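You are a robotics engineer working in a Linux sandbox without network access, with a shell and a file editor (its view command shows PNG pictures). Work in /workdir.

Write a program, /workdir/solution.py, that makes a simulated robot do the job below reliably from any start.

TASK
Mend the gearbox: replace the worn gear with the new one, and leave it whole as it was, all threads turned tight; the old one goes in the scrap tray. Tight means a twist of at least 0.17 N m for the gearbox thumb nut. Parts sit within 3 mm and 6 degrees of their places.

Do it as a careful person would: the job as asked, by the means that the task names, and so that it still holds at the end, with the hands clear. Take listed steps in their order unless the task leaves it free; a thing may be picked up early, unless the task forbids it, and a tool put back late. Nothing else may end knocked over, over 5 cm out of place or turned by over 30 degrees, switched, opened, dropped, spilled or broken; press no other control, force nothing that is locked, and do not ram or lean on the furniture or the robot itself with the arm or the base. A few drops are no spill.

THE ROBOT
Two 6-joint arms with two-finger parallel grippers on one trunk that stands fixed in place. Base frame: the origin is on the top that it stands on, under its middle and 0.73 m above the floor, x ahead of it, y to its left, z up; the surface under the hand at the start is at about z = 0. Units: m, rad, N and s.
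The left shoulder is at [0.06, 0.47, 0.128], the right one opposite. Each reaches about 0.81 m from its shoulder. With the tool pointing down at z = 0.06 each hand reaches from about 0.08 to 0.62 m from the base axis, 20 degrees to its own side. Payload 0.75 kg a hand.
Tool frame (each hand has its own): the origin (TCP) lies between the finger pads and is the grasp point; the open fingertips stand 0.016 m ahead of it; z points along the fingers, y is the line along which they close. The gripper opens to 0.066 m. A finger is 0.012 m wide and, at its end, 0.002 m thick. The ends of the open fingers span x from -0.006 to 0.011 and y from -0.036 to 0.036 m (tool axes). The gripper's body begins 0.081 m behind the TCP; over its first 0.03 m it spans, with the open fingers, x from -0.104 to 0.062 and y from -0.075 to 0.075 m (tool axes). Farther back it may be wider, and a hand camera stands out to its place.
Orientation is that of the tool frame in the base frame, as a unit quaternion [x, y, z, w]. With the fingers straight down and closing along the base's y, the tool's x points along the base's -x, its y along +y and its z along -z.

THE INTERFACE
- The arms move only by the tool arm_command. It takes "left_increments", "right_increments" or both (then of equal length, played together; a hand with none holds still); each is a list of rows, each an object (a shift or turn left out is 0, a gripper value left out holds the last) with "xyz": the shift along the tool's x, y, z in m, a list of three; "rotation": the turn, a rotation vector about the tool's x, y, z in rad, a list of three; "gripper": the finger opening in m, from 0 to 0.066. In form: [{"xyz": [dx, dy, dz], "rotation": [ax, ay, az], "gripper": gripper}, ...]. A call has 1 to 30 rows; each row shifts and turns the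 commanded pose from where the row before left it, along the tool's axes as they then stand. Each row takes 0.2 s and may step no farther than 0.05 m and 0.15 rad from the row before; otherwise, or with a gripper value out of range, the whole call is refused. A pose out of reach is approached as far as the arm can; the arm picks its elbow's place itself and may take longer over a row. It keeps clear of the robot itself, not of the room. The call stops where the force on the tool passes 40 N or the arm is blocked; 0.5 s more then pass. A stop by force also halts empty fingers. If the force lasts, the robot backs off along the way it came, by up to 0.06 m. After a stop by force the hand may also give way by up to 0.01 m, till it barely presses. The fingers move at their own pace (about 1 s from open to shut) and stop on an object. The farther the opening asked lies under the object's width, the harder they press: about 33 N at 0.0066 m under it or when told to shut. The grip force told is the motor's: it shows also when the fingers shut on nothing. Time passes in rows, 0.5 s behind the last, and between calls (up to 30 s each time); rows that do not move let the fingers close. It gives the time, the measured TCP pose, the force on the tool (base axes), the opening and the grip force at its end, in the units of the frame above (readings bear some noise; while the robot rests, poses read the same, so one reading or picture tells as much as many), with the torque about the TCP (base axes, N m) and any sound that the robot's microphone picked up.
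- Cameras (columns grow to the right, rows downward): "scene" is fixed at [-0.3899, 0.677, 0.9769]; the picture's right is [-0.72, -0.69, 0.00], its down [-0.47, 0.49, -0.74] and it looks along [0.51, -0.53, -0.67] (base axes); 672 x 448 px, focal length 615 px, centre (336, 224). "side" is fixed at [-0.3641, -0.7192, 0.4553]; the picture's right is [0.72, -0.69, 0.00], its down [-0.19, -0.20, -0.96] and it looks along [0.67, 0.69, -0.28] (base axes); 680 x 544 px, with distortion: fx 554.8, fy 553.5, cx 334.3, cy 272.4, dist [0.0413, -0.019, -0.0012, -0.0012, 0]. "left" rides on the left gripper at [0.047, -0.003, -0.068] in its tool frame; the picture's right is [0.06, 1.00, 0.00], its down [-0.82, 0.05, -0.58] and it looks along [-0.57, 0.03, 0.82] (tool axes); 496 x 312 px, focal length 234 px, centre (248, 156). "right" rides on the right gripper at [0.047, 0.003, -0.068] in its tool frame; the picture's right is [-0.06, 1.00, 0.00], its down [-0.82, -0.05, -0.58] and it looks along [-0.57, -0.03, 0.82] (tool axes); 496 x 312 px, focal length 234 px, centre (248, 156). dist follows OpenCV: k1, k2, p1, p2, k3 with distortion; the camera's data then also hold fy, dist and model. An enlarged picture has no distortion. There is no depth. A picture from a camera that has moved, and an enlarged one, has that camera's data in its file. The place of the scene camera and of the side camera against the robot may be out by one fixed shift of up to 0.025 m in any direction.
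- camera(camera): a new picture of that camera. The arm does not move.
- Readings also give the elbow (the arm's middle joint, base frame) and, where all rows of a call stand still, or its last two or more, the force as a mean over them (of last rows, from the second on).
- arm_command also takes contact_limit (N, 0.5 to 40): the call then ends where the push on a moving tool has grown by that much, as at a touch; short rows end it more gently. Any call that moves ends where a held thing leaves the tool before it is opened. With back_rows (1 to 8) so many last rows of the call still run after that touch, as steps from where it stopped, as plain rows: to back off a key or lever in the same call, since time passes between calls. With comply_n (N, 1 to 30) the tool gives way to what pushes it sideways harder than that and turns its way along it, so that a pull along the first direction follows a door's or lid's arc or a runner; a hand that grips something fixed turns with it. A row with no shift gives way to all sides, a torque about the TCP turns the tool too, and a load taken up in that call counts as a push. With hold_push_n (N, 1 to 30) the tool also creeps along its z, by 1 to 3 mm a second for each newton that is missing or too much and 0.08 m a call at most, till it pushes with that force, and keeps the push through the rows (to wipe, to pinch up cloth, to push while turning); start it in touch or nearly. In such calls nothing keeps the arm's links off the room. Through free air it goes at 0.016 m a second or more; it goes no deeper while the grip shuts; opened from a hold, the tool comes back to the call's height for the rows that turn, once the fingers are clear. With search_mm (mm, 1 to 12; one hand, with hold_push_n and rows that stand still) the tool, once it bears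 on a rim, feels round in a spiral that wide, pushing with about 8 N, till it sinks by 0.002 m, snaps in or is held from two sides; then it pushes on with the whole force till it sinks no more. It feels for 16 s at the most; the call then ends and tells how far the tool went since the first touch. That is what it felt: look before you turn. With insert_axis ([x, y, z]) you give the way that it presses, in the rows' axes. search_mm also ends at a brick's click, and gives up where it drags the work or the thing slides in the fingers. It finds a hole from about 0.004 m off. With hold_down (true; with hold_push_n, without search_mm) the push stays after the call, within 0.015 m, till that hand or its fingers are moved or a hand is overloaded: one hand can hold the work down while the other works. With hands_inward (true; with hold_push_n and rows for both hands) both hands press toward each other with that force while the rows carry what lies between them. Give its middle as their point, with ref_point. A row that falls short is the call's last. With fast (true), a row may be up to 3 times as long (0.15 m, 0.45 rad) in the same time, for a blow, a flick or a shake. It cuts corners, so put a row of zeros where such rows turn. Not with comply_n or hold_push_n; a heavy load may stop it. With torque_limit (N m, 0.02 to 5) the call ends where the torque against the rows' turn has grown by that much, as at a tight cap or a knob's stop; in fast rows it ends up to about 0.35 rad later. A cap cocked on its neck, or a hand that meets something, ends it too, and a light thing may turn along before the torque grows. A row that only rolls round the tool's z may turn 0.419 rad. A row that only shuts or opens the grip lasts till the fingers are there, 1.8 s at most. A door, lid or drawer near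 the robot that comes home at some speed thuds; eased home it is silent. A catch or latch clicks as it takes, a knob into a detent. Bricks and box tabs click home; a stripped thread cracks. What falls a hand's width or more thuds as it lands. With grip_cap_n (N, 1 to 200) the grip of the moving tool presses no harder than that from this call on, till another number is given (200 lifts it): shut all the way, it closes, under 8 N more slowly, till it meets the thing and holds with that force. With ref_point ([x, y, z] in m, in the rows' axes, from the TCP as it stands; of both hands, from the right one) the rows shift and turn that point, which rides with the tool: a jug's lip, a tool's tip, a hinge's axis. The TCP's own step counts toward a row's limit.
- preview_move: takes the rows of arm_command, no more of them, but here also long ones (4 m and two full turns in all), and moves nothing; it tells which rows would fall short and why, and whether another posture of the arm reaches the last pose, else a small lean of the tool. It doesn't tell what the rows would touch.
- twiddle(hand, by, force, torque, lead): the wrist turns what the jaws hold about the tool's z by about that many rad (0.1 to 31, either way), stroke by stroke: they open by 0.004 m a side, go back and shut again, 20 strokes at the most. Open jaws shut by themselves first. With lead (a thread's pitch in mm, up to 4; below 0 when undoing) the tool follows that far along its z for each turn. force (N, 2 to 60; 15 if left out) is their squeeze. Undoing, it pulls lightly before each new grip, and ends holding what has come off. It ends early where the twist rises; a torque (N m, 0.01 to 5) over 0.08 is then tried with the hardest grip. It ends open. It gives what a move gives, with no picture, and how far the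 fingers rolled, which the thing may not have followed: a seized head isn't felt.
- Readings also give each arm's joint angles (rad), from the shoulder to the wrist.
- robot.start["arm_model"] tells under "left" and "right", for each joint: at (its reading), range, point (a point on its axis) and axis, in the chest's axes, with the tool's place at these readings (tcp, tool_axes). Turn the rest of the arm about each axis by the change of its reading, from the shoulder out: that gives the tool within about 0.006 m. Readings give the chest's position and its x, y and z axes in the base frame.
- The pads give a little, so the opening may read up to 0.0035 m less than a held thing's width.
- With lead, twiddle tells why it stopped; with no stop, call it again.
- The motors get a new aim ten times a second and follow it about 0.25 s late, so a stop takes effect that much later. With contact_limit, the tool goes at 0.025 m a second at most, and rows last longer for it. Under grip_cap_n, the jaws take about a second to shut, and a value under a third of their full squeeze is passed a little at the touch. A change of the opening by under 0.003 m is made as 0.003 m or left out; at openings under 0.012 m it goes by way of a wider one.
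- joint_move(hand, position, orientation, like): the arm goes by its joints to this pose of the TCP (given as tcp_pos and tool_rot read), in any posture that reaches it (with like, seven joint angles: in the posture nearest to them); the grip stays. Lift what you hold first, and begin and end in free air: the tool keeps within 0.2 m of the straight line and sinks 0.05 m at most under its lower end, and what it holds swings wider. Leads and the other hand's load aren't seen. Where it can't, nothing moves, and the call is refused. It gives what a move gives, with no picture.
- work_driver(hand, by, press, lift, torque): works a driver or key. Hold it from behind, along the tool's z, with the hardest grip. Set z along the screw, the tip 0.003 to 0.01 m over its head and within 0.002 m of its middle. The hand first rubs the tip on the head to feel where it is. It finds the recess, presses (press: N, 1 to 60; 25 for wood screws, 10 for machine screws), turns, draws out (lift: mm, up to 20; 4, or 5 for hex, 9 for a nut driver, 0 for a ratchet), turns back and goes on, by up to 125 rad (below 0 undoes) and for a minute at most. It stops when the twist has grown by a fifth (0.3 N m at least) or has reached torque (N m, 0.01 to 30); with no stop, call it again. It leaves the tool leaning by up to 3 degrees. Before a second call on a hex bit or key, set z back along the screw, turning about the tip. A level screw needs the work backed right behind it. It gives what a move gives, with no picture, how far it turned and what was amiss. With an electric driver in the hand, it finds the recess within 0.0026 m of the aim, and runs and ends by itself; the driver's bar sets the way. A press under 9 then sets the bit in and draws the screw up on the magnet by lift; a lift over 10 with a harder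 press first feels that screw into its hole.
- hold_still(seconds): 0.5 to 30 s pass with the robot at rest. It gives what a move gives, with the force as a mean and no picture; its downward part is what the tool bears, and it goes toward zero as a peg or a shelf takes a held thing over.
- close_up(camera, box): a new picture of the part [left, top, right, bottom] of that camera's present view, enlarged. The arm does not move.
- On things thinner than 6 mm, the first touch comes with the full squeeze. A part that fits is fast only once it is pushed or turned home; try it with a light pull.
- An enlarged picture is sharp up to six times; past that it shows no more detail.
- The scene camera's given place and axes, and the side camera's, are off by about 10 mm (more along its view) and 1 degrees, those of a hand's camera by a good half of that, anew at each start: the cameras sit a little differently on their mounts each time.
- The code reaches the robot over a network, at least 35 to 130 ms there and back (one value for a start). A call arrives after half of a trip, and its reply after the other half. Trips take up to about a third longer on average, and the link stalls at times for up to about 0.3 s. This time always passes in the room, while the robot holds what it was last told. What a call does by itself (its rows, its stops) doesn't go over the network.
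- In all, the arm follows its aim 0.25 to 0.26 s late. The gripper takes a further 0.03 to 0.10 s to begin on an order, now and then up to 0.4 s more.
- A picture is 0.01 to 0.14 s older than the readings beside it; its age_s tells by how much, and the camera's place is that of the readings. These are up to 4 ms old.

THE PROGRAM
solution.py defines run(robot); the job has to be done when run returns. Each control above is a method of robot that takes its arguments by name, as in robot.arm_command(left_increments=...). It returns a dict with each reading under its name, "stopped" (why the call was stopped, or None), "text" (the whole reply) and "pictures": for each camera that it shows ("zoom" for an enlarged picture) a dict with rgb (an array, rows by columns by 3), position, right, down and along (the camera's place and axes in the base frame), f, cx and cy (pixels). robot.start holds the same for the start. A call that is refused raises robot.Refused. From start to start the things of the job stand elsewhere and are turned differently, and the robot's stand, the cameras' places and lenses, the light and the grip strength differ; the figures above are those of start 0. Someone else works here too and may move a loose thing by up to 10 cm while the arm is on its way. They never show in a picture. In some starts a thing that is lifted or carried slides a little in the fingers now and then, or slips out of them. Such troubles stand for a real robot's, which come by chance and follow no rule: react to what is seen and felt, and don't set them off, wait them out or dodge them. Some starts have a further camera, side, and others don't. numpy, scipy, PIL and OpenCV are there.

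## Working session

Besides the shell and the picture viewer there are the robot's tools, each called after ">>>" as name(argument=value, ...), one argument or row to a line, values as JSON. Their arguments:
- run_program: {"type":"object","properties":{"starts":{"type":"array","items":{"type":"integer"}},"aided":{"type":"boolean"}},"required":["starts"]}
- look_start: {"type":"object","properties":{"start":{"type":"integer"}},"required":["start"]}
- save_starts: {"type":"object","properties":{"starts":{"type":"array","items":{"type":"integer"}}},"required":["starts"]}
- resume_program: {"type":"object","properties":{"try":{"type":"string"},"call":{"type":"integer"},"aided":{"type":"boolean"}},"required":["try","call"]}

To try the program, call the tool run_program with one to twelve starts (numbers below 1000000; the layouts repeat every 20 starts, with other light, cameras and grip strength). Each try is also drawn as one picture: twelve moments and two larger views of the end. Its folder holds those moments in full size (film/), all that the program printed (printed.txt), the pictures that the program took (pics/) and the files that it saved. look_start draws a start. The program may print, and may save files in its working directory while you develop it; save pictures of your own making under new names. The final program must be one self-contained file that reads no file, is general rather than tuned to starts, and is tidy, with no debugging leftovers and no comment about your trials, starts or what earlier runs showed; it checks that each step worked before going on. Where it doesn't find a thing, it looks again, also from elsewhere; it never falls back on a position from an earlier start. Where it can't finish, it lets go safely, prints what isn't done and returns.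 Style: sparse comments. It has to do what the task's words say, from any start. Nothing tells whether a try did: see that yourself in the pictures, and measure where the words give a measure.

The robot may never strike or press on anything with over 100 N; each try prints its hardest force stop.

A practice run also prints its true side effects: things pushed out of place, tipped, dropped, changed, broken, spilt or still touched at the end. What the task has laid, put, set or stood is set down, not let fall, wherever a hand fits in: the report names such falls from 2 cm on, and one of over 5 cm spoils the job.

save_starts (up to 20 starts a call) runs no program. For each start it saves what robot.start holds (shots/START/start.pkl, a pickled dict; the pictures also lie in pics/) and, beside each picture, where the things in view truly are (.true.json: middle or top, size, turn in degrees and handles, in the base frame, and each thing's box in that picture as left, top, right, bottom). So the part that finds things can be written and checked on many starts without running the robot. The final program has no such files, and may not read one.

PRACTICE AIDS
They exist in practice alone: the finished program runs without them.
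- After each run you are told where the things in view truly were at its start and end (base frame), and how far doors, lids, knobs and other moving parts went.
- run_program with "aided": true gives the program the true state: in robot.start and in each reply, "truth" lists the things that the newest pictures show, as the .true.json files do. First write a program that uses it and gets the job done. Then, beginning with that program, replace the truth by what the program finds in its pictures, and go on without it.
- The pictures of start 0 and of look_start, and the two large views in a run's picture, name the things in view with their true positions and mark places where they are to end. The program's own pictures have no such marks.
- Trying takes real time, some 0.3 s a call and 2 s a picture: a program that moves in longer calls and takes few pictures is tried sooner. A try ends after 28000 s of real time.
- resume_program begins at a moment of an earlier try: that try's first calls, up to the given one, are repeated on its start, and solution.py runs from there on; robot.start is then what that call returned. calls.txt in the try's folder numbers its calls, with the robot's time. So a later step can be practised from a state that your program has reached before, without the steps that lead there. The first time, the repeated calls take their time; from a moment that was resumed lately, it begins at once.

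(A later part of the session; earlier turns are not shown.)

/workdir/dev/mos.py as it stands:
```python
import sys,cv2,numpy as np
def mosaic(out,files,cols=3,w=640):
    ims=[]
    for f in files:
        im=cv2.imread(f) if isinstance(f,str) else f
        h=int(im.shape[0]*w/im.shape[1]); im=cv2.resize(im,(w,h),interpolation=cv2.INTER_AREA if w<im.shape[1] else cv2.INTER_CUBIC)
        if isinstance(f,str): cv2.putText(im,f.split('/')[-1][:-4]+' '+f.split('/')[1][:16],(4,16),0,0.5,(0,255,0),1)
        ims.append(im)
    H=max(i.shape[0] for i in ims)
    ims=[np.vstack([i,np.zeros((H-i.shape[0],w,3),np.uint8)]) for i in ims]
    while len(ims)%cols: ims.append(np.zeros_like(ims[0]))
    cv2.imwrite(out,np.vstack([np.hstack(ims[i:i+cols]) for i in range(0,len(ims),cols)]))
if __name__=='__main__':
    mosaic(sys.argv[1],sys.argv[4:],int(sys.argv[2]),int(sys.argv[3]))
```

```bash
cd /workdir && ls -la . dev runs runs/006* && cat dev/vis.py
```

```text
.:
total 40
drwxr-xr-x  8 agent agent 4096 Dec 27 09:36 .
drwxr-xr-x 22 root  root  4096 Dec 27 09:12 ..
drwxr-xr-x  3 agent agent 4096 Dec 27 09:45 dev
drwxr-xr-x  2 agent agent 4096 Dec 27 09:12 pics
drwxr-xr-x  9 agent agent 4096 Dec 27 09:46 runs
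drwxr-xr-x 22 agent agent 4096 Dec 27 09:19 shots
-rw-r--r--  1 agent agent 2060 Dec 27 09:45 solution.py
drwxr-xr-x  3 agent agent 4096 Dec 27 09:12 start0
drwxr-xr-x  2 agent agent 4096 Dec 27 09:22 view

dev:
total 84
drwxr-xr-x 3 agent agent  4096 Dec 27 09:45 .
drwxr-xr-x 8 agent agent  4096 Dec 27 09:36 ..
drwxr-xr-x 2 agent agent  4096 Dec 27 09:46 __pycache__
-rw-r--r-- 1 agent agent   448 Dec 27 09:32 a1.py
-rw-r--r-- 1 agent agent  9849 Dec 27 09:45 arm.py
-rw-r--r-- 1 agent agent   168 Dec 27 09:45 devlog.py
-rw-r--r-- 1 agent agent   683 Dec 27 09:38 dv.py
-rw-r--r-- 1 agent agent  4354 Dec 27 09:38 fing.py
-rw-r--r-- 1 agent agent  4728 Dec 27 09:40 gb.py
-rw-r--r-- 1 agent agent  3335 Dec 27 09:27 lib0.py
-rw-r--r-- 1 agent agent   778 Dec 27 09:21 mos.py
-rw-r--r-- 1 agent agent   822 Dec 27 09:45 shapes0.py
-rw-r--r-- 1 agent agent   691 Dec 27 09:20 tab.py
-rw-r--r-- 1 agent agent 12299 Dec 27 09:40 vis.py

runs:
total 36
drwxr-xr-x 9 agent agent 4096 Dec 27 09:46 .
drwxr-xr-x 8 agent agent 4096 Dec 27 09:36 ..
drwxr-xr-x 4 agent agent 4096 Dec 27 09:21 002_start4
drwxr-xr-x 4 agent agent 4096 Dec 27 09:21 002_start7
drwxr-xr-x 4 agent agent 4096 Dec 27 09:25 003_start4
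drwxr-xr-x 4 agent agent 4096 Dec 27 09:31 004_start4
drwxr-xr-x 4 agent agent 4096 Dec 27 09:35 005_start0
drwxr-xr-x 4 agent agent 4096 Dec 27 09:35 005_start4
drwxr-xr-x 4 agent agent 4096 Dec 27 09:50 006_start4

runs/006_start4:
total 9520
drwxr-xr-x 4 agent agent    4096 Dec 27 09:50 .
drwxr-xr-x 9 agent agent    4096 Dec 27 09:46 ..
-rw-r--r-- 1 agent agent     420 Jan  1  1970 calls.txt
drwxr-xr-x 2 agent agent    4096 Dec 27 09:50 film
-rw-r--r-- 1 agent agent 1172621 Jan  1  1970 film.png
-rw-r--r-- 1 agent agent    2673 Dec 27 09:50 log.txt
drwxr-xr-x 2 agent agent    4096 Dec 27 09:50 pics
-rw-r--r-- 1 agent agent       0 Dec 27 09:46 printed.txt
-rw-r--r-- 1 agent agent 8542563 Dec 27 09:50 rec.pkl
-rw-r--r-- 1 agent agent    2060 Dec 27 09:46 solution.py
import numpy as np
import cv2
from scipy.spatial.transform import Rotation

MM = 1e-3
DEG = np.pi / 180


def pose(p=(0, 0, 0), R=None):
    T = np.eye(4)
    T[:3, 3] = p
    if R is not None:
        T[:3, :3] = R
    return T


def turn(v):
    return Rotation.from_rotvec(v).as_matrix()


def inv(T):
    return pose(-T[:3, :3].T @ T[:3, 3], T[:3, :3].T)


def apply(T, P):
    return np.asarray(P) @ T[:3, :3].T + T[:3, 3]


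def step(x):
    return pose(x[:3], turn(x[3:]))


def gap(A, B):
    """The step that leads from pose A to pose B, in A's axes."""
    D = inv(A) @ B
    return np.r_[D[:3, 3], Rotation.from_matrix(D[:3, :3]).as_rotvec()]


def spread(*sigma):
    """Covariance from mm (three) and degrees (three)."""
    return np.diag((np.array(sigma, float) * ([MM] * 3 + [DEG] * 3)) ** 2)


def moved(cov, T):
    """A step's covariance, told in the frame that stands at T in the old one."""
    R, p = T[:3, :3].T, T[:3, 3]
    A = np.block([[R, R @ np.cross(p, np.eye(3))], [np.zeros((3, 3)), R]])
    return A @ cov @ A.T


def strokes(a, b, pitch):
    """Points and directions along the segments a-b."""
    a, b = np.atleast_2d(a), np.atleast_2d(b)
    length = np.linalg.norm(b - a, axis=1)
    n = np.maximum(1, np.round(length / pitch)).astype(int)
    i = np.repeat(np.arange(len(a)), n)
    t = (np.arange(len(i)) - np.repeat(np.cumsum(n) - n, n) + 0.5) / n[i]
    return np.c_[a[i] + t[:, None] * (b - a)[i], (b - a)[i] / length[i, None]]


def level(xy, z):
    return np.c_[xy, np.full(len(xy), z)]


def circle(r, n, at=(0, 0)):
    a = np.arange(n) * 2 * np.pi / n
    return np.c_[np.cos(a), np.sin(a)] * r + at


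class Prism:
    """An upright convex solid. With pitch None it only hides things."""

    def __init__(self, outline, z0, z1, pitch=2 * MM, foot=True):
        self.xy, self.z0, self.z1 = np.array(outline, float), z0, z1
        self.pitch, self.foot = pitch, foot
        side = np.roll(self.xy, -1, 0) - self.xy
        self.normal = np.c_[side[:, 1], -side[:, 0]] / np.linalg.norm(side, axis=1)[:, None]
        self.offset = (self.normal * self.xy).sum(1)

    def edges(self, eye):
        if self.pitch is None:
            return np.zeros((0, 6))
        a, b = self.xy, np.roll(self.xy, -1, 0)
        front = self.normal @ eye[:2] > self.offset
        sharp = (self.normal * np.roll(self.normal, 1, 0)).sum(1) < 0.5
        up = (front != np.roll(front, 1)) | (front & sharp)
        out = [strokes(level(a, self.z1), level(b, self.z1), self.pitch),
               strokes(level(a[up], self.z0), level(a[up], self.z1), self.pitch)]
        if self.foot:
            out.append(strokes(level(a[front], self.z0), level(b[front], self.z0), self.pitch))
        return np.vstack(out)

    def hides(self, P, eye, margin):
        d = eye - P
        N = np.vstack([level(self.normal, 0), [0, 0, 1], [0, 0, -1]])
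        room = np.r_[self.offset, self.z1, -self.z0] + margin - P @ N.T
        rate = d @ N.T
        t = room / np.where(np.abs(rate) < 1e-9, 1e-9, rate)
        enter = np.where(rate < 0, t, 0).max(1)
        return np.maximum(enter, 0.004) < np.where(rate > -1e-9, t, 1).min(1)


class Ring:
    """A level circle drawn on a surface."""

    def __init__(self, r, z, at=(0, 0), n=20):
        xy = circle(r / np.cos(np.pi / n), n, at)
        self.samples = strokes(level(xy, z), level(np.roll(xy, -1, 0), z), 1.0)

    def edges(self, eye):
        return self.samples

    def hides(self, P, eye, margin):
        return np.zeros(len(P), bool)


def outline(solids, eye):
    """The edge samples of a thing that can be seen from eye."""
    parts = [s.edges(eye) for s in solids]
    E = np.vstack(parts)
    owner = np.repeat(np.arange(len(solids)), [len(p) for p in parts])
    seen = np.ones(len(E), bool)
    for i, s in enumerate(solids):
        seen &= ~(s.hides(E[:, :3], eye, -0.1 * MM) & (owner != i))
    return E[seen]


class View:
    """One picture. cover(P) tells which points (camera frame) other things hide."""

    def __init__(self, picture):
        self.rgb = picture["rgb"]
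        self.f = picture["f"]
        self.centre = np.array([picture["cx"], picture["cy"]]) - 0.5
        self.told = pose(picture["position"], Rotation.from_matrix(
            np.array([picture["right"], picture["down"], picture["along"]]).T).as_matrix())
        self.size = np.array(self.rgb.shape[1::-1])
        self.img = cv2.GaussianBlur(self.rgb.astype(np.float32), (0, 0), 0.7)
        gx = cv2.Sobel(self.img, cv2.CV_32F, 1, 0) / 8
        gy = cv2.Sobel(self.img, cv2.CV_32F, 0, 1) / 8
        xx, yy, xy = (gx * gx).sum(2), (gy * gy).sum(2), (gx * gy).sum(2)
        self.grain = max(float(np.sqrt(np.percentile(xx + yy, 40))), 0.5)
        self.floor = 2 * self.grain + 0.04 * cv2.blur(self.img.mean(2), (7, 7))
        self.field = np.dstack([xx - yy, 2 * xy]) / (xx + yy + 4 * self.floor ** 2)[..., None]
        self.blurred = {}

    def project(self, P):
        return P[..., :2] / np.maximum(P[..., 2:], 1e-3) * self.f + self.centre

    def rays(self, uv):
        uv = np.asarray(uv, float)
        return np.concatenate([(uv - self.centre) / self.f, np.ones(uv.shape[:-1] + (1,))], -1)

    def inside(self, uv, border=2):
        return ((uv > border) & (uv < self.size - 1 - border)).all(-1)

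    def sample(self, image, uv):
        flat = uv.reshape(-1, uv.shape[-2], 2).astype(np.float32)
        out = cv2.remap(image, flat, None, cv2.INTER_LINEAR, borderMode=cv2.BORDER_REPLICATE)
        return out.reshape(uv.shape[:-1] + image.shape[2:])

    def draw(self, X, E):
        """Pixel, unit normal and the normal shift per pose step of each edge sample."""
        P, T = apply(X, E[:, :3]), E[:, 3:6] @ X[:3, :3].T
        z = np.maximum(P[:, 2:], 1e-3)
        t = T[:, :2] - P[:, :2] / z * T[:, 2:]
        n = np.c_[-t[:, 1], t[:, 0]] / np.maximum(np.linalg.norm(t, axis=1), 1e-9)[:, None]
        g = np.c_[n, -(n * P[:, :2] / z).sum(1)] * self.f / z @ X[:3, :3]
        return self.project(P), n, np.c_[g, np.cross(E[:, :3], g)]

    def agreement(self, uv, n, blur):
        if blur not in self.blurred:
            self.blurred[blur] = cv2.GaussianBlur(self.field, (0, 0), blur) * np.float32(np.hypot(1, blur / 1.5))
        F = self.sample(self.blurred[blur], uv)
        return (F[..., 0] * (n[:, 0] ** 2 - n[:, 1] ** 2) + F[..., 1] * 2 * n[:, 0] * n[:, 1]) * self.inside(uv, 0)

    def candidates(self, uv, n, reach):
        """Offsets along the normals at which edges lie, and how sure each one is."""
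        s = np.arange(-reach - 2, reach + 3)
        line = uv[:, None] + s[None, :, None] * n[:, None]
        t = np.c_[n[:, 1], -n[:, 0]][:, None]
        profile = sum(self.sample(self.img, line + k * t) for k in (-1, 0, 1)) / 3
        g = np.linalg.norm(profile[:, 2:] - profile[:, :-2], axis=2) / 2
        a, b, c = g[:, :-2], g[:, 1:-1], g[:, 2:]
        peak = (b >= a) & (b > c) & self.inside(line[:, 2:-2])
        where = s[2:-2] + np.clip(0.5 * (a - c) / np.minimum(a - 2 * b + c, -1e-6), -0.5, 0.5)
        sure = b ** 2 / (b ** 2 + self.sample(self.floor, line[:, 2:-2]) ** 2 * 2)
        aligned = np.clip(self.agreement(line[:, 2:-2].swapaxes(0, 1), n, 0.7).T * 2, 0, 1)
        return where, peak * sure * aligned


def visible(view, X, shape, cover):
    E = shape(inv(X)[:3, 3])
    P = apply(X, E[:, :3])
    keep = (P[:, 2] > 0.02) & view.inside(view.project(P))
    if cover is not None:
        keep[keep] = ~cover(P[keep])
    return E[keep]


def search(view, X, shape, cov, cover=None, keep=4):
    """Likely poses near X, found by drawing ever narrower random guesses."""
    rng = np.random.default_rng(0)
    E = visible(view, X, shape, cover)
    if len(E) < 10:
        return [X]
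    E = E[::max(1, len(E) // 250)]
    uv, n, J = view.draw(X, E)
    root = np.linalg.cholesky(cov)
    width = np.sqrt(((J @ root) ** 2).sum(1).mean())
    pool = rng.normal(size=(4000, 6)) * 1.2
    for k in range(5):
        blur = float(np.clip(np.round(width / 3 / 1.7 ** k), 1, 8))
        x = pool @ root.T
        P = np.einsum("kij,nj->kni", turn(x[:, 3:]), E[:, :3]) + x[:, None, :3]
        score = view.agreement(view.project(apply(X, P)), n, blur).mean(1) - 0.004 * (pool ** 2).sum(1)
        best = pool[np.argsort(-score)[:40]]
        pool = np.vstack([best, np.repeat(best, 30, 0) + rng.normal(size=(1200, 6)) * 0.3 / 1.5 ** k])
    found = []
    for b in best:
        if all(np.abs(J @ root @ (b - o)).mean() > 1 for o in found):
            found.append(b)
    return [X @ step(root @ b) for b in found[:keep]]


class Fit:
    def __init__(self, X, cov, hits, count):
        self.X, self.cov, self.hits, self.share = X, cov, hits, hits / max(count, 1)


def refine(sights, X, prior, cov, widths=(3, 2, 1.2, 0.8)):
    """Fits a thing's pose in the camera frame to the edges of (view, shape, cover) triples."""
    weight = np.linalg.inv(cov)
    for width in widths:
        Js, Ds, Ws = [], [], []
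        for view, shape, cover in sights:
            E = visible(view, X, shape, cover)
            if len(E):
                uv, n, J = view.draw(X, E)
                where, sure = view.candidates(uv, n, int(2.5 * width) + 1)
                Js.append(J), Ds.append(where), Ws.append(sure)
        if not Js:
            return Fit(prior, cov, 0, 0)
        J, D, W = np.vstack(Js), np.vstack(Ds), np.vstack(Ws)
        x, off = np.zeros(6), gap(X, prior)
        trust = 0.5 / width ** 2
        for _ in range(6):
            p = W * np.exp(-0.5 * ((D - (J @ x)[:, None]) / width) ** 2)
            p /= p.sum(1, keepdims=True) + 0.2
            H = trust * (J * p.sum(1)[:, None]).T @ J + weight
            x = np.linalg.solve(H, trust * J.T @ (p * D).sum(1) + weight @ off)
        X = X @ step(x)
    hits = (W * np.exp(-0.5 * ((D - (J @ x)[:, None]) / 0.7) ** 2)).max(1).sum()
    return Fit(X, np.linalg.inv(H), hits, len(J))


def locate(sights, prior, cov):
    view, shape, cover = sights[0]
    weight = np.linalg.inv(cov)
    fits = [refine(sights, X, prior, cov) for X in [prior] + search(view, prior, shape, cov, cover)]
    return max(fits, key=lambda f: f.hits - gap(prior, f.X) @ weight @ gap(prior, f.X))


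FINGER = np.array([[18.87, 17.78, -28], [9.58, 1.46, 14.49], [9.58, -0.08, 14.49],
                   [-0.37, -0.08, 14.49], [-12.19, 2.68, -24]]) * MM


def finger_lines(width):
    return [(FINGER + [0, width / 2, 0]) * [1, side, 1] for side in (-1, 1)]


def finger_shape(width):
    E = np.vstack([strokes(F[:-1], F[1:], 1.2 * MM) for F in finger_lines(width)])
    return lambda eye: E


def finger_cover(tool_in_camera, width):
    """Tells which points of the camera frame lie behind a finger or just beside it."""
    scale, half = 200, 260
    mask = np.zeros((2 * half, 2 * half), np.uint8)
    for side, F in zip((-1, 1), finger_lines(width)):
        P = apply(tool_in_camera, F)
        uv = P[:, :2] / P[:, 2:]
        far = uv[4] + 3 * (uv[4] - uv[3])
        shoulder = uv[0] + 0.3 * (uv[0] - uv[1])
        polygon = np.vstack([uv, far, far + [3 * side, 0], shoulder + [3 * side, 0], shoulder])
        cv2.fillPoly(mask, [np.round(polygon * scale + half).astype(np.int32)], 1)
    mask[half + int(0.62 * scale):] = 1
    mask = cv2.dilate(mask, np.ones((5, 5), np.uint8))

    def cover(P):
        ij = np.clip(np.round(P[:, :2] / P[:, 2:] * scale + half), 0, 2 * half - 1).astype(int)
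        return mask[ij[:, 1], ij[:, 0]] > 0
    return cover


def rounded(hx, hy, r, n=4):
    a = np.linspace(0, np.pi / 2, n)
    return np.vstack([np.c_[np.cos(a + k * np.pi / 2), np.sin(a + k * np.pi / 2)] * r + np.array(s) * [hx - r, hy - r]
                      for k, s in enumerate([(1, 1), (-1, 1), (-1, -1), (1, -1)])])


def oblong(x0, x1, y0, y1):
    return [(x0, y0), (x1, y0), (x1, y1), (x0, y1)]


class Placed:
    """Solids that stand at a pose of their own."""

    def __init__(self, T, solids):
        self.T, self.back, self.solids = T, inv(T), solids

    def edges(self, eye):
        E = outline(self.solids, apply(self.back, eye))
        return np.c_[apply(self.T, E[:, :3]), E[:, 3:] @ self.T[:3, :3].T]

    def hides(self, P, eye, margin):
        P, eye = apply(self.back, P), apply(self.back, eye)
        return np.any([s.hides(P, eye, margin) for s in self.solids], 0)
```

```bash
cd /workdir && cat dev/arm.py dev/shapes0.py dev/devlog.py && cat solution.py && cat dev/lib0.py
```

```text
from vis import *
from devlog import note
#<
JOINTS = [0, 1, 3, 4, 5, 6]
PLAY = np.array([3, 16, 7, 5, 7, 5]) * 1e-3


def downward(yaw):
    """Fingers down; the hand camera looks toward the heading yaw."""
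    return turn([0, 0, yaw]) @ np.diag([-1.0, 1, -1])


def miss(A, B):
    """Shift and turn from pose A to pose B, in the outer axes."""
    return np.r_[B[:3, 3] - A[:3, 3], Rotation.from_matrix(B[:3, :3] @ A[:3, :3].T).as_rotvec()]


def shifted(T, x):
    return pose(T[:3, 3] + x[:3], turn(x[3:]) @ T[:3, :3] if len(x) > 3 else T[:3, :3])


class Chain:
    def __init__(self, model, chest):
        self.zero = np.array(model["at"])[JOINTS]
        self.range = np.array(model["range"])[JOINTS]
        self.points = apply(chest, np.array(model["point"])[JOINTS])
        axes = np.array(model["axis"])[JOINTS] @ chest[:3, :3].T
        self.axes = axes / np.linalg.norm(axes, axis=1)[:, None]
        self.tool = chest @ pose(model["tcp"], Rotation.from_matrix(np.array(model["tool_axes"]).T).as_matrix())

    def forward(self, q):
        T, points, axes = np.eye(4), [], []
        for point, axis, R in zip(self.points, self.axes, turn(self.axes * (q - self.zero)[:, None])):
            points.append(apply(T, point))
            axes.append(T[:3, :3] @ axis)
            T = T @ pose(point - R @ point, R)
        T = T @ self.tool
        return T, np.vstack([np.cross(axes, T[:3, 3] - np.array(points)).T, np.array(axes).T])

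    def solve(self, goal, q):
        for _ in range(40):
            T, J = self.forward(q)
            e = miss(T, goal)
            if np.abs(e).max() < 1e-6:
                break
            dq = np.linalg.solve(J.T @ J + 1e-5 * np.eye(6), J.T @ e)
            q = np.clip(q + dq / max(1, np.abs(dq).max() / 0.3), self.range[:, 0] + 0.03, self.range[:, 1] - 0.03)
        return q


class Drift:
    """Learns how far the hand truly is from its reading (a Gaussian process over postures)."""

    def __init__(self, chain):
        self.chain, self.seen = chain, []

    def key(self, q, clock):
        T, J = self.chain.forward(q)
        return np.r_[T[:3, 3] / 0.15, q[5] / 2.5, T[:2, 2] / 0.5], J, clock

    @staticmethod
    def kernel(a, b):
        d = np.linalg.norm(a[0] - b[0])
        return (a[1] @ b[1].T * 0.012 ** 2 + spread(8, 8, 5, 2, 2, 2) + np.exp(-d * d / 2) * spread(2, 2, 2, .8, .8, .8)
                + np.exp(-4 * d - abs(a[2] - b[2]) / 60) * spread(.6, .6, .6, .25, .25, .25))

    def learn(self, q, clock, error, cov):
        self.seen = self.seen[-39:] + [(self.key(q, clock), error, cov + spread(.1, .1, .1, .05, .05, .05))]
        K = np.block([[self.kernel(a[0], b[0]) + (a[2] if a is b else 0) for b in self.seen] for a in self.seen])
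        self.inverse = np.linalg.inv(K)

    def expect(self, q, clock):
        key = self.key(q, clock)
        if not self.seen:
            return np.zeros(6), self.kernel(key, key)
        k = np.hstack([self.kernel(key, s[0]) for s in self.seen])
        gain = k @ self.inverse
        return gain @ np.concatenate([s[1] for s in self.seen]), self.kernel(key, key) - gain @ k.T


class Arm:
    """One arm. Poses given to it and told by it are true ones, in the base frame."""

    def __init__(self, robot, side):
        self.robot, self.side = robot, side
        start = robot.start
        self.chain = Chain(start["arm_model"][side], pose(start["chest position"], np.array(start["chest axes"]).T))
        self.shoulder = self.chain.points[1]
        self.drift = Drift(self.chain)
        self.play, self.slack = PLAY.copy(), np.zeros(6)
        self.take(start)
        self.aim = self.q.copy()
        self.told_mount = self.mount = inv(View(start["pictures"][side]).told) @ self.reading
        self.mount_known = False

    def take(self, reply):
        s = self.side
        self.reply, self.clock = reply, reply["clock"]
        self.width, self.force = reply[s + "_width"], np.array(reply[s + "_contact_force"])
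        self.reading = pose(reply[s + "_tcp_pos"], Rotation.from_quat(reply[s + "_tool_rot"]).as_matrix())
        self.q = self.chain.solve(self.reading, np.array(reply[s + "_joint angles"])[JOINTS])

    def here(self):
        return shifted(self.reading, self.drift.expect(self.q, self.clock)[0])

    def joints_for(self, goal, q=None):
        q = self.q if q is None else q
        for _ in range(2):
            q = self.chain.solve(shifted(goal, -self.drift.expect(q, self.clock)[0]), q)
        return q

    def send(self, aims, width=None, **options):
        """Plays joint aims as rows of tool steps."""
        rows, last = [], self.chain.forward(self.aim)[0]
        for q in aims:
            T = self.chain.forward(q)[0]
            x = gap(last, T)
            n = int(max(np.linalg.norm(x[:3]) / 0.049, np.linalg.norm(x[3:]) / 0.149)) + 1
            for k in range(n):
                xyz = turn(-x[3:] * k / n) @ x[:3] / n
                rows.append({"xyz": np.round(xyz, 6).tolist(), "rotation": np.round(x[3:] / n, 6).tolist()})
            last = T
        if width is not None:
            rows[0]["gripper"] = float(width)
        self.aim = np.array(aims[-1])
        for i in range(0, len(rows), 30):
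            self.take(self.robot.arm_command(**{self.side + "_increments": rows[i:i + 30]}, **options))
            if self.reply["stopped"]:
                self.aim = self.q.copy()
                self.slack = np.zeros(6)
                return False
        return True

    def follow(self, path, width=None, free=True, wait=0, **options):
        """Leads the joints along a path, taking up each one's friction play ahead of it."""
        before, offset = self.q, self.aim - self.q - self.slack
        slack, aims, last = self.slack.copy(), [], self.q
        way, run = np.zeros(6), np.zeros(6)
        for q in path:
            going = np.abs(q - last) > 5e-4
            run = np.where(going & (np.sign(q - last) != way), 0, run) + going * np.abs(q - last)
            way = np.where(going, np.sign(q - last), way)
            slack = np.where(going, way * np.maximum(self.play, way * slack * (not free)), slack)
            last = np.where(going, q, last)
            aims.append(last + offset + slack)
        if not self.send(aims + aims[-1:] * wait, width, **options):
            return False
        short = last - self.q
        self.slack = slack + short
        if free:
            turned = (way * (self.q - before) > 1e-3) | (run > 0.03)
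            near = np.abs(self.q - before) < 0.03
            learnt = np.clip(self.play + 0.4 * way * short, 0.3 * PLAY, 2.5 * PLAY)
            self.play = np.where((way != 0) & near, learnt, self.play)
            self.slack = np.where(turned, way * self.play, np.clip(self.slack, -self.play, self.play))
            self.aim = self.q + self.slack
        return True

    def line(self, goal, pace=0.03, start=None, q=None):
        """Joint path of a straight move that starts and ends softly."""
        A = self.here() if start is None else start
        q = self.q if q is None else q
        x = miss(A, goal)
        a, b = miss(self.chain.forward(q)[0], A), self.drift.expect(self.joints_for(goal, q), self.clock)[0]
        n = int(np.ceil(1.25 * max(np.linalg.norm(x[:3]) / pace, np.linalg.norm(x[3:]) / 0.14, 1e-6)))
        path = []
        for t in np.arange(1, n + 1) / n:
            t = 0.5 * t + 0.5 * t * t * (3 - 2 * t)
            q = self.chain.solve(shifted(shifted(A, t * x), -(a + t * (b - a))), q)
            path.append(q)
        return path

    def move(self, *goals, pace=0.03, **options):
        path, start = [], None
        for goal in goals:
            path += self.line(goal, pace, start, path[-1] if path else None)
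            start = goal
        return self.follow(path, **options)

    def settle(self, goal, point=(0, 0, 0), side=0.4 * MM, height=1.2 * MM, lean=0.5 * DEG, tries=5):
        """Creeps until a point of the tool is at its place, moving as few joints as possible."""
        goal, lever = goal @ pose(point), goal[:3, :3] @ point
        scale = 1 / np.array([side, side, height, lean, lean, lean])
        for _ in range(tries):
            e = miss(self.here() @ pose(point), goal) * scale
            note("    settle", self.side, np.round(e / scale / ([MM] * 3 + [DEG] * 3), 1), "play", np.round(self.play * 1e3, 1))
            if max(np.hypot(e[0], e[1]), abs(e[2]), np.hypot(e[3], e[4]), abs(e[5])) < 1:
                return True
            J = self.chain.forward(self.q)[1]
            J = np.vstack([J[:3] + np.cross(J[3:].T, lever).T, J[3:]]) * scale[:, None]
            options = []
            for code in range(1, 64):
                used = (code >> np.arange(6)) & 1 > 0
                dq = np.zeros(6)
                dq[used] = np.linalg.lstsq(J[:, used], e, rcond=None)[0]
                risk = 0.7e-3 + 0.06 * np.abs(np.sign(dq) * self.play - self.slack)
                options.append((((J @ dq - e) ** 2).sum() + ((J * risk)[:, used] ** 2).sum(), code, dq))
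            dq = min(options)[2]
            if not self.follow([self.q + dq / max(1, np.abs(dq).max() / 0.1)], wait=1):
                break
        return False

    def grip(self, width, rows=1):
        row = [{"gripper": float(width)}] + [{}] * (rows - 1)
        before = self.q
        self.take(self.robot.arm_command(**{self.side + "_increments": row}))
        self.slack -= self.q - before

    def picture(self, box=None):
        if box is None:
            view = View(self.robot.camera(camera=self.side)["pictures"][self.side])
        else:
            view = View(self.robot.close_up(camera=self.side, box=[int(b) for b in box])["pictures"]["zoom"])
        before, self.reading = self.q, view.told @ self.told_mount
        self.q = self.chain.solve(self.reading, self.q)
        self.slack -= self.q - before
        return view
from vis import *
def model(nuts=(-1,1),bridge=True):
    S=[Prism(oblong(-.0395,.0395,-.1035,.1035),0.009,.0432,3*MM,foot=False)]
    S+=[Prism(oblong(-.114,.184,-.2245,.2245),0,0.009,10*MM,foot=False)]
    if bridge: S+=[Prism(rounded(.01405,.1,.008),.073,.081,3*MM)]+[Ring(.0033,.081,(0,y),12) for y in (-.036,0,.036)]
    S+=[Ring(.0026,.0448,(a*.031,b*.095),8) for a in (-1,1) for b in (-1,1)]
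    for s in (-1,1):
        S+=[Prism(circle(.0069,32,(0,s*.088)),.043,.073)]
        if s in nuts: S+=[Prism(circle(.012,32,(0,s*.088)),.087,.0974),Prism(circle(.0068,32,(0,s*.088)),.081,.087)]
    S+=[Prism(circle(r,16,(0,y)),z0,z1,None) for r,y,z0,z1 in [(.026,0,.053,.062),(.026,-.036,.043,.052),(.022,.036,.043,.052)]]
    S+=[Prism(oblong(-.055,.055,.135,.221),.009,.031,None)]
    return lambda eye: outline(S,eye)
import numpy as np
np.set_printoptions(precision=4,suppress=True,linewidth=200)
FILE='log.txt'
def note(*a):
    open(FILE,'a').write(' '.join(str(x) for x in a)+'\n')
import sys,os,time
sys.path.insert(0,'/workdir/dev')
from lib0 import Rec
from arm import *
from shapes0 import *
def run(robot):
    robot=Rec(robot)
    T={o['name']:o for o in robot.start['truth']}
    G=pose(T['middle gear']['centre'][:2]+[0])
    L=Arm(robot,'left')
    def at(x,y,z,yaw=-90): return G@pose((x,y,z),downward(yaw*DEG))
    def look(sh,zoom=False):
        t=time.process_time()
        v=L.picture()
        if not L.mount_known:
            L.mount=locate([(v,finger_shape(L.width),None)],L.told_mount,moved(spread(4,4,9,.5,.5,.5),L.told_mount)).X; L.mount_known=True
        e,cov=L.drift.expect(L.q,L.clock); H=L.here(); B=np.kron(np.eye(2),H[:3,:3].T)
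        cov=moved(B@cov@B.T*2+spread(.5,.5,.5,.2,.2,.2),inv(H)@G)
        f=locate([(v,sh,finger_cover(L.mount,L.width))],L.mount@inv(H)@G,cov)
        Tt=G@inv(f.X)@L.mount
        L.drift.learn(L.q,L.clock,miss(L.reading,Tt),B.T@moved(f.cov,inv(G)@Tt)@B*4)
        note('look',L.clock,round(f.share,2),'surprise',np.round(miss(H,Tt)/([MM]*3+[DEG]*3),2),'at',np.round((inv(G)@Tt)[:3,3]*1e3,1),'cpu',round(time.process_time()-t,1))
    sh=model()
    L.move(at(0,.088,.19),wait=1); look(sh)
    L.grip(0.044)
    L.move(at(0,.088,.125),wait=1); look(sh)
    L.settle(at(0,.088,.122)); look(sh)
    g=at(0,.088,.103)
    L.move(g,pace=0.008); L.settle(g,height=0.8*MM); look(sh)
    L.picture([124,40,372,196])
    robot.close_up(camera='scene',box=[220,270,330,345])
    L.grip(0.0); note('grip',L.width,L.reply['left_finger_force']); look(sh)
    r=robot.twiddle(hand='left',by=-6.3,force=30,torque=0.5,lead=-1.0); note(r['text'].split('right_tcp')[0],'...',r['text'].split('chest axes')[1],r['stopped']); note([o for o in r.get('truth',[]) if 'nut' in o['name']])
    L.take(r); look(sh)
    r=robot.twiddle(hand='left',by=-31,force=30,lead=-1.0); note(r['text'].split('right_tcp')[0],'...',r['text'].split('chest axes')[1],r['stopped'])
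    L.take(r); look(sh)
    r=robot.close_up(camera='scene',box=[220,270,330,345]); note([o for o in r.get('truth',[]) if 'nut' in o['name']])
import numpy as np, pickle, os
from scipy.spatial.transform import Rotation as Rot
LOG=[]
def log(*a):
    open('log.txt','a').write(' '.join(str(x) for x in a)+'\n')
np.set_printoptions(precision=4,suppress=True,linewidth=200)
def down(yaw):
    return Rot.from_euler('z',yaw,degrees=True).as_matrix()@np.diag([-1.,1,-1])
class Arm:
    def __init__(s,robot,h):
        s.r=robot; s.h=h; s.upd(robot.start); s.cp=s.p.copy(); s.cR=s.R.copy()
    def upd(s,r):
        s.last=r
        if s.h+'_tcp_pos' in r:
            s.p=np.array(r[s.h+'_tcp_pos']); s.R=Rot.from_quat(r[s.h+'_tool_rot']).as_matrix()
            s.q=np.array(r[s.h+'_joint angles']); s.F=np.array(r[s.h+'_contact_force']); s.M=np.array(r[s.h+'_moment']); s.w=r[s.h+'_width']
    def rows(s,p,R,step=0.03,rstep=0.14,g=None,n=1):
        rv=Rot.from_matrix(s.cR.T@R).as_rotvec(); d=p-s.cp
        n=max(n,int(np.ceil(np.linalg.norm(d)/step)),int(np.ceil(np.linalg.norm(rv)/rstep)))
        out=[]; Rc=s.cR.copy()
        for i in range(n):
            row={'xyz':(Rc.T@d/n).tolist(),'rotation':(rv/n).tolist()}
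            if g is not None: row['gripper']=g
            out.append(row); Rc=Rc@Rot.from_rotvec(rv/n).as_matrix()
        s.cp=np.array(p,float); s.cR=R.copy()
        return out
    def cmd(s,rows,**k):
        r=s.r.arm_command(**{s.h+'_increments':rows},**k); s.upd(r); return r
    def go(s,p,R=None,still=0,g=None,step=0.03,n=1,**k):
        rows=s.rows(np.array(p,float),s.cR if R is None else R,g=g,step=step,n=n)+[{}]*still
        for i in range(0,len(rows),30): r=s.cmd(rows[i:i+30],**k)
        return r
    def st(s,t=''):
        log(t,s.h,'t',s.last.get('clock'),'cmd',s.cp,'err mm',np.round((s.p-s.cp)*1e3,1),'rot',np.round(np.degrees(Rot.from_matrix(s.R@s.cR.T).as_rotvec()),2),'q',s.q,'F',s.F,'M',s.M,'w',s.w,s.last.get('stopped'))

class Rec:
    """Wraps the robot and records every call."""
    def __init__(s,robot):
        s._r=robot; s.start=robot.start; s.Refused=robot.Refused; s.calls=[]; s._f=open('rec.pkl','wb'); pickle.dump(('start',{},robot.start,None),s._f); s.tag=None
    def __getattr__(s,n):
        f=getattr(s._r,n)
        def g(**k):
            r=f(**k); pickle.dump((n,k,r,s.tag),s._f); s._f.flush(); return r
        return g
def load(path):
    out=[]; f=open(path+'/rec.pkl','rb')
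    while True:
        try: out.append(pickle.load(f))
        except EOFError: return out
class Kin:
    def __init__(s,m,chest=(0,0,0.128)):
        I=[0,1,3,4,5,6]; s.I=I
        s.q0=np.array(m['at'])[I]; s.pt=np.array(m['point'])[I]+chest; a=np.array(m['axis'])[I]; s.ax=a/np.linalg.norm(a,axis=1)[:,None]
        s.p0=np.array(m['tcp'])+chest; s.R0=Rot.from_matrix(np.array(m['tool_axes']).T).as_matrix()
    def fk(s,q):
        R=np.eye(3); t=np.zeros(3); P=[];A=[]
        for i in range(6):
            P.append(R@s.pt[i]+t); A.append(R@s.ax[i])
            Ri=Rot.from_rotvec(s.ax[i]*(q[i]-s.q0[i])).as_matrix()
            t=t+R@(s.pt[i]-Ri@s.pt[i]); R=R@Ri
        p=R@s.p0+t; A=np.array(A); J=np.vstack([np.cross(A,p-np.array(P)).T,A.T])
        return p,R@s.R0,J
    def ik(s,p,R,q):
        q=np.array(q,float)
        for i in range(30):
            a,B,J=s.fk(q); e=np.r_[p-a,Rot.from_matrix(R@B.T).as_rotvec()]
            if np.abs(e).max()<1e-7: break
            q+=np.linalg.solve(J,e)
        return q
```

```bash
cd /workdir && cat runs/006_start4/log.txt | cut -c1-400; ls runs/006_start4/pics | head -50; P=runs/006_start4/pics; python3 dev/mos.py view/m.png 3 600 $P/015_left.png $P/016_zoom.png $P/017_zoom.png $P/020_left.png $P/023_left.png $P/026_left.png $P/027_zoom.png
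```

```text
look 3.9 0.73 surprise [ 2.16 -4.91 -1.82  0.71 -3.2  -1.4 ] at [  6.2  83.9 181.7] cpu 1.1
look 7.5 0.66 surprise [-0.78  0.23 -0.47  0.12  0.02 -0.5 ] at [  1.5  89.1 124.7] cpu 0.6
    settle left [-1.5 -1.1 -2.7  0.   0.1  0.4] play [ 3.  17.4  7.1  1.5  7.   4.2]
    settle left [ 2.1  0.4 -0.4 -0.1 -0.1 -0.1] play [ 1.3 18.3  7.1  1.5  6.3  2.6]
    settle left [ 1.2  0.1  0.5 -0.2 -0.1 -0.1] play [ 2.8 17.6  7.1  1.5  7.1  4.6]
    settle left [-0.2 -0.5  0.9 -0.2 -0.1 -0.1] play [ 2.3 17.6  7.1  1.5  7.2  4.6]
    settle left [-0.5  0.2  1.4 -0.1 -0.1  0.4] play [ 2.3 17.6  7.1  1.9  6.6  1.5]
look 13.1 0.65 surprise [ 0.1  -0.04 -0.18 -0.   -0.01 -0.01] at [  2.1  88.8 122.8] cpu 0.5
    settle left [ 0.2  0.   0.1  0.  -0.2 -0.2] play [ 2.8 15.9  6.9  1.6  6.6  1.5]
look 15.0 0.64 surprise [-0.17 -0.01  0.09 -0.12  0.1  -0.14] at [  1.2  88.8 102.5] cpu 1.1
grip 0.0225 32.8
look 17.4 0.65 surprise [-0.02  0.07  0.08 -0.01 -0.03 -0.  ] at [ -0.2  88.8 101.6] cpu 0.8
clock: 72.2
left_tcp_pos: [0.1717, 0.1236, 0.1091]
left_tool_rot: [0.695, 0.718, -0.026, -0.019]
left_contact_force: [-0.5, -0.3, 0.8]
left_mean force: [0.21, -0.26, 0.53]
left_moment: [0.09, 0.06, 0.0]
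left_width: 0.066
left_finger_force: 0.0
left_joint angles: [1.225, 0.096, 0.0, 1.859, 0.066, 1.199, -0.339]
left_elbow: [0.0897, 0.387, 0.4211]
 ... : [[1.0, 0.0, 0.0], [0.0, 1.0, 0.0], [0.0, 0.0, 1.0]]
fingers rolled: -6.301
strokes: 4 None
[{'name': 'gearbox thumb nut', 'centre': [0.175, 0.124, 0.09], 'size': [0.024, 0.024, 0.017], 'yaw': -88.0, 'tilt': 0, 'foot_top_z': [0.082, 0.099]}, {'name': 'gearbox thumb nut', 'centre': [0.175, -0.052, 0.089], 'size': [0.024, 0.024, 0.017], 'yaw': -90.0, 'tilt': 0, 'foot_top_z': [0.081, 0.098]}]
look 72.2 0.64 surprise [ 0.2  -0.65 -0.44 -0.13  0.03 -0.09] at [ -0.   84.2 105.8] cpu 1.2
clock: 146.0
left_tcp_pos: [0.1717, 0.125, 0.1114]
left_tool_rot: [-0.671, 0.741, 0.018, -0.028]
left_contact_force: [0.7, 0.3, 0.6]
left_mean force: [0.22, -0.13, 0.43]
left_moment: [0.06, 0.04, -0.01]
left_width: 0.0557
left_finger_force: 0.0
left_joint angles: [1.222, 0.089, 0.0, 1.861, 0.068, 1.203, 2.667]
left_elbow: [0.0889, 0.3891, 0.4221]
 ... : [[1.0, 0.0, 0.0], [0.0, 1.0, 0.0], [0.0, 0.0, 1.0]]
fingers rolled: -15.533
strokes: 6 None
look 146.0 0.56 surprise [ 1.33  2.74 -0.4   1.56  0.37 -0.42] at [  0.4  86.6 108.3] cpu 0.4
[{'name': 'gearbox thumb nut', 'centre': [0.175, 0.124, 0.093], 'size': [0.024, 0.024, 0.017], 'yaw': 81.0, 'tilt': 0, 'foot_top_z': [0.084, 0.101]}, {'name': 'gearbox thumb nut', 'centre': [0.175, -0.052, 0.089], 'size': [0.024, 0.024, 0.017], 'yaw': -90.0, 'tilt': 0, 'foot_top_z': [0.081, 0.098]}]
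000_left.json
000_left.png
000_right.json
000_right.png
000_scene.json
000_scene.png
000_side.json
000_side.png
002_left.json
002_left.png
006_left.json
006_left.png
013_left.json
013_left.png
015_left.json
015_left.png
016_zoom.json
016_zoom.png
017_zoom.json
017_zoom.png
020_left.json
020_left.png
023_left.json
023_left.png
026_left.json
026_left.png
027_zoom.json
027_zoom.png
```

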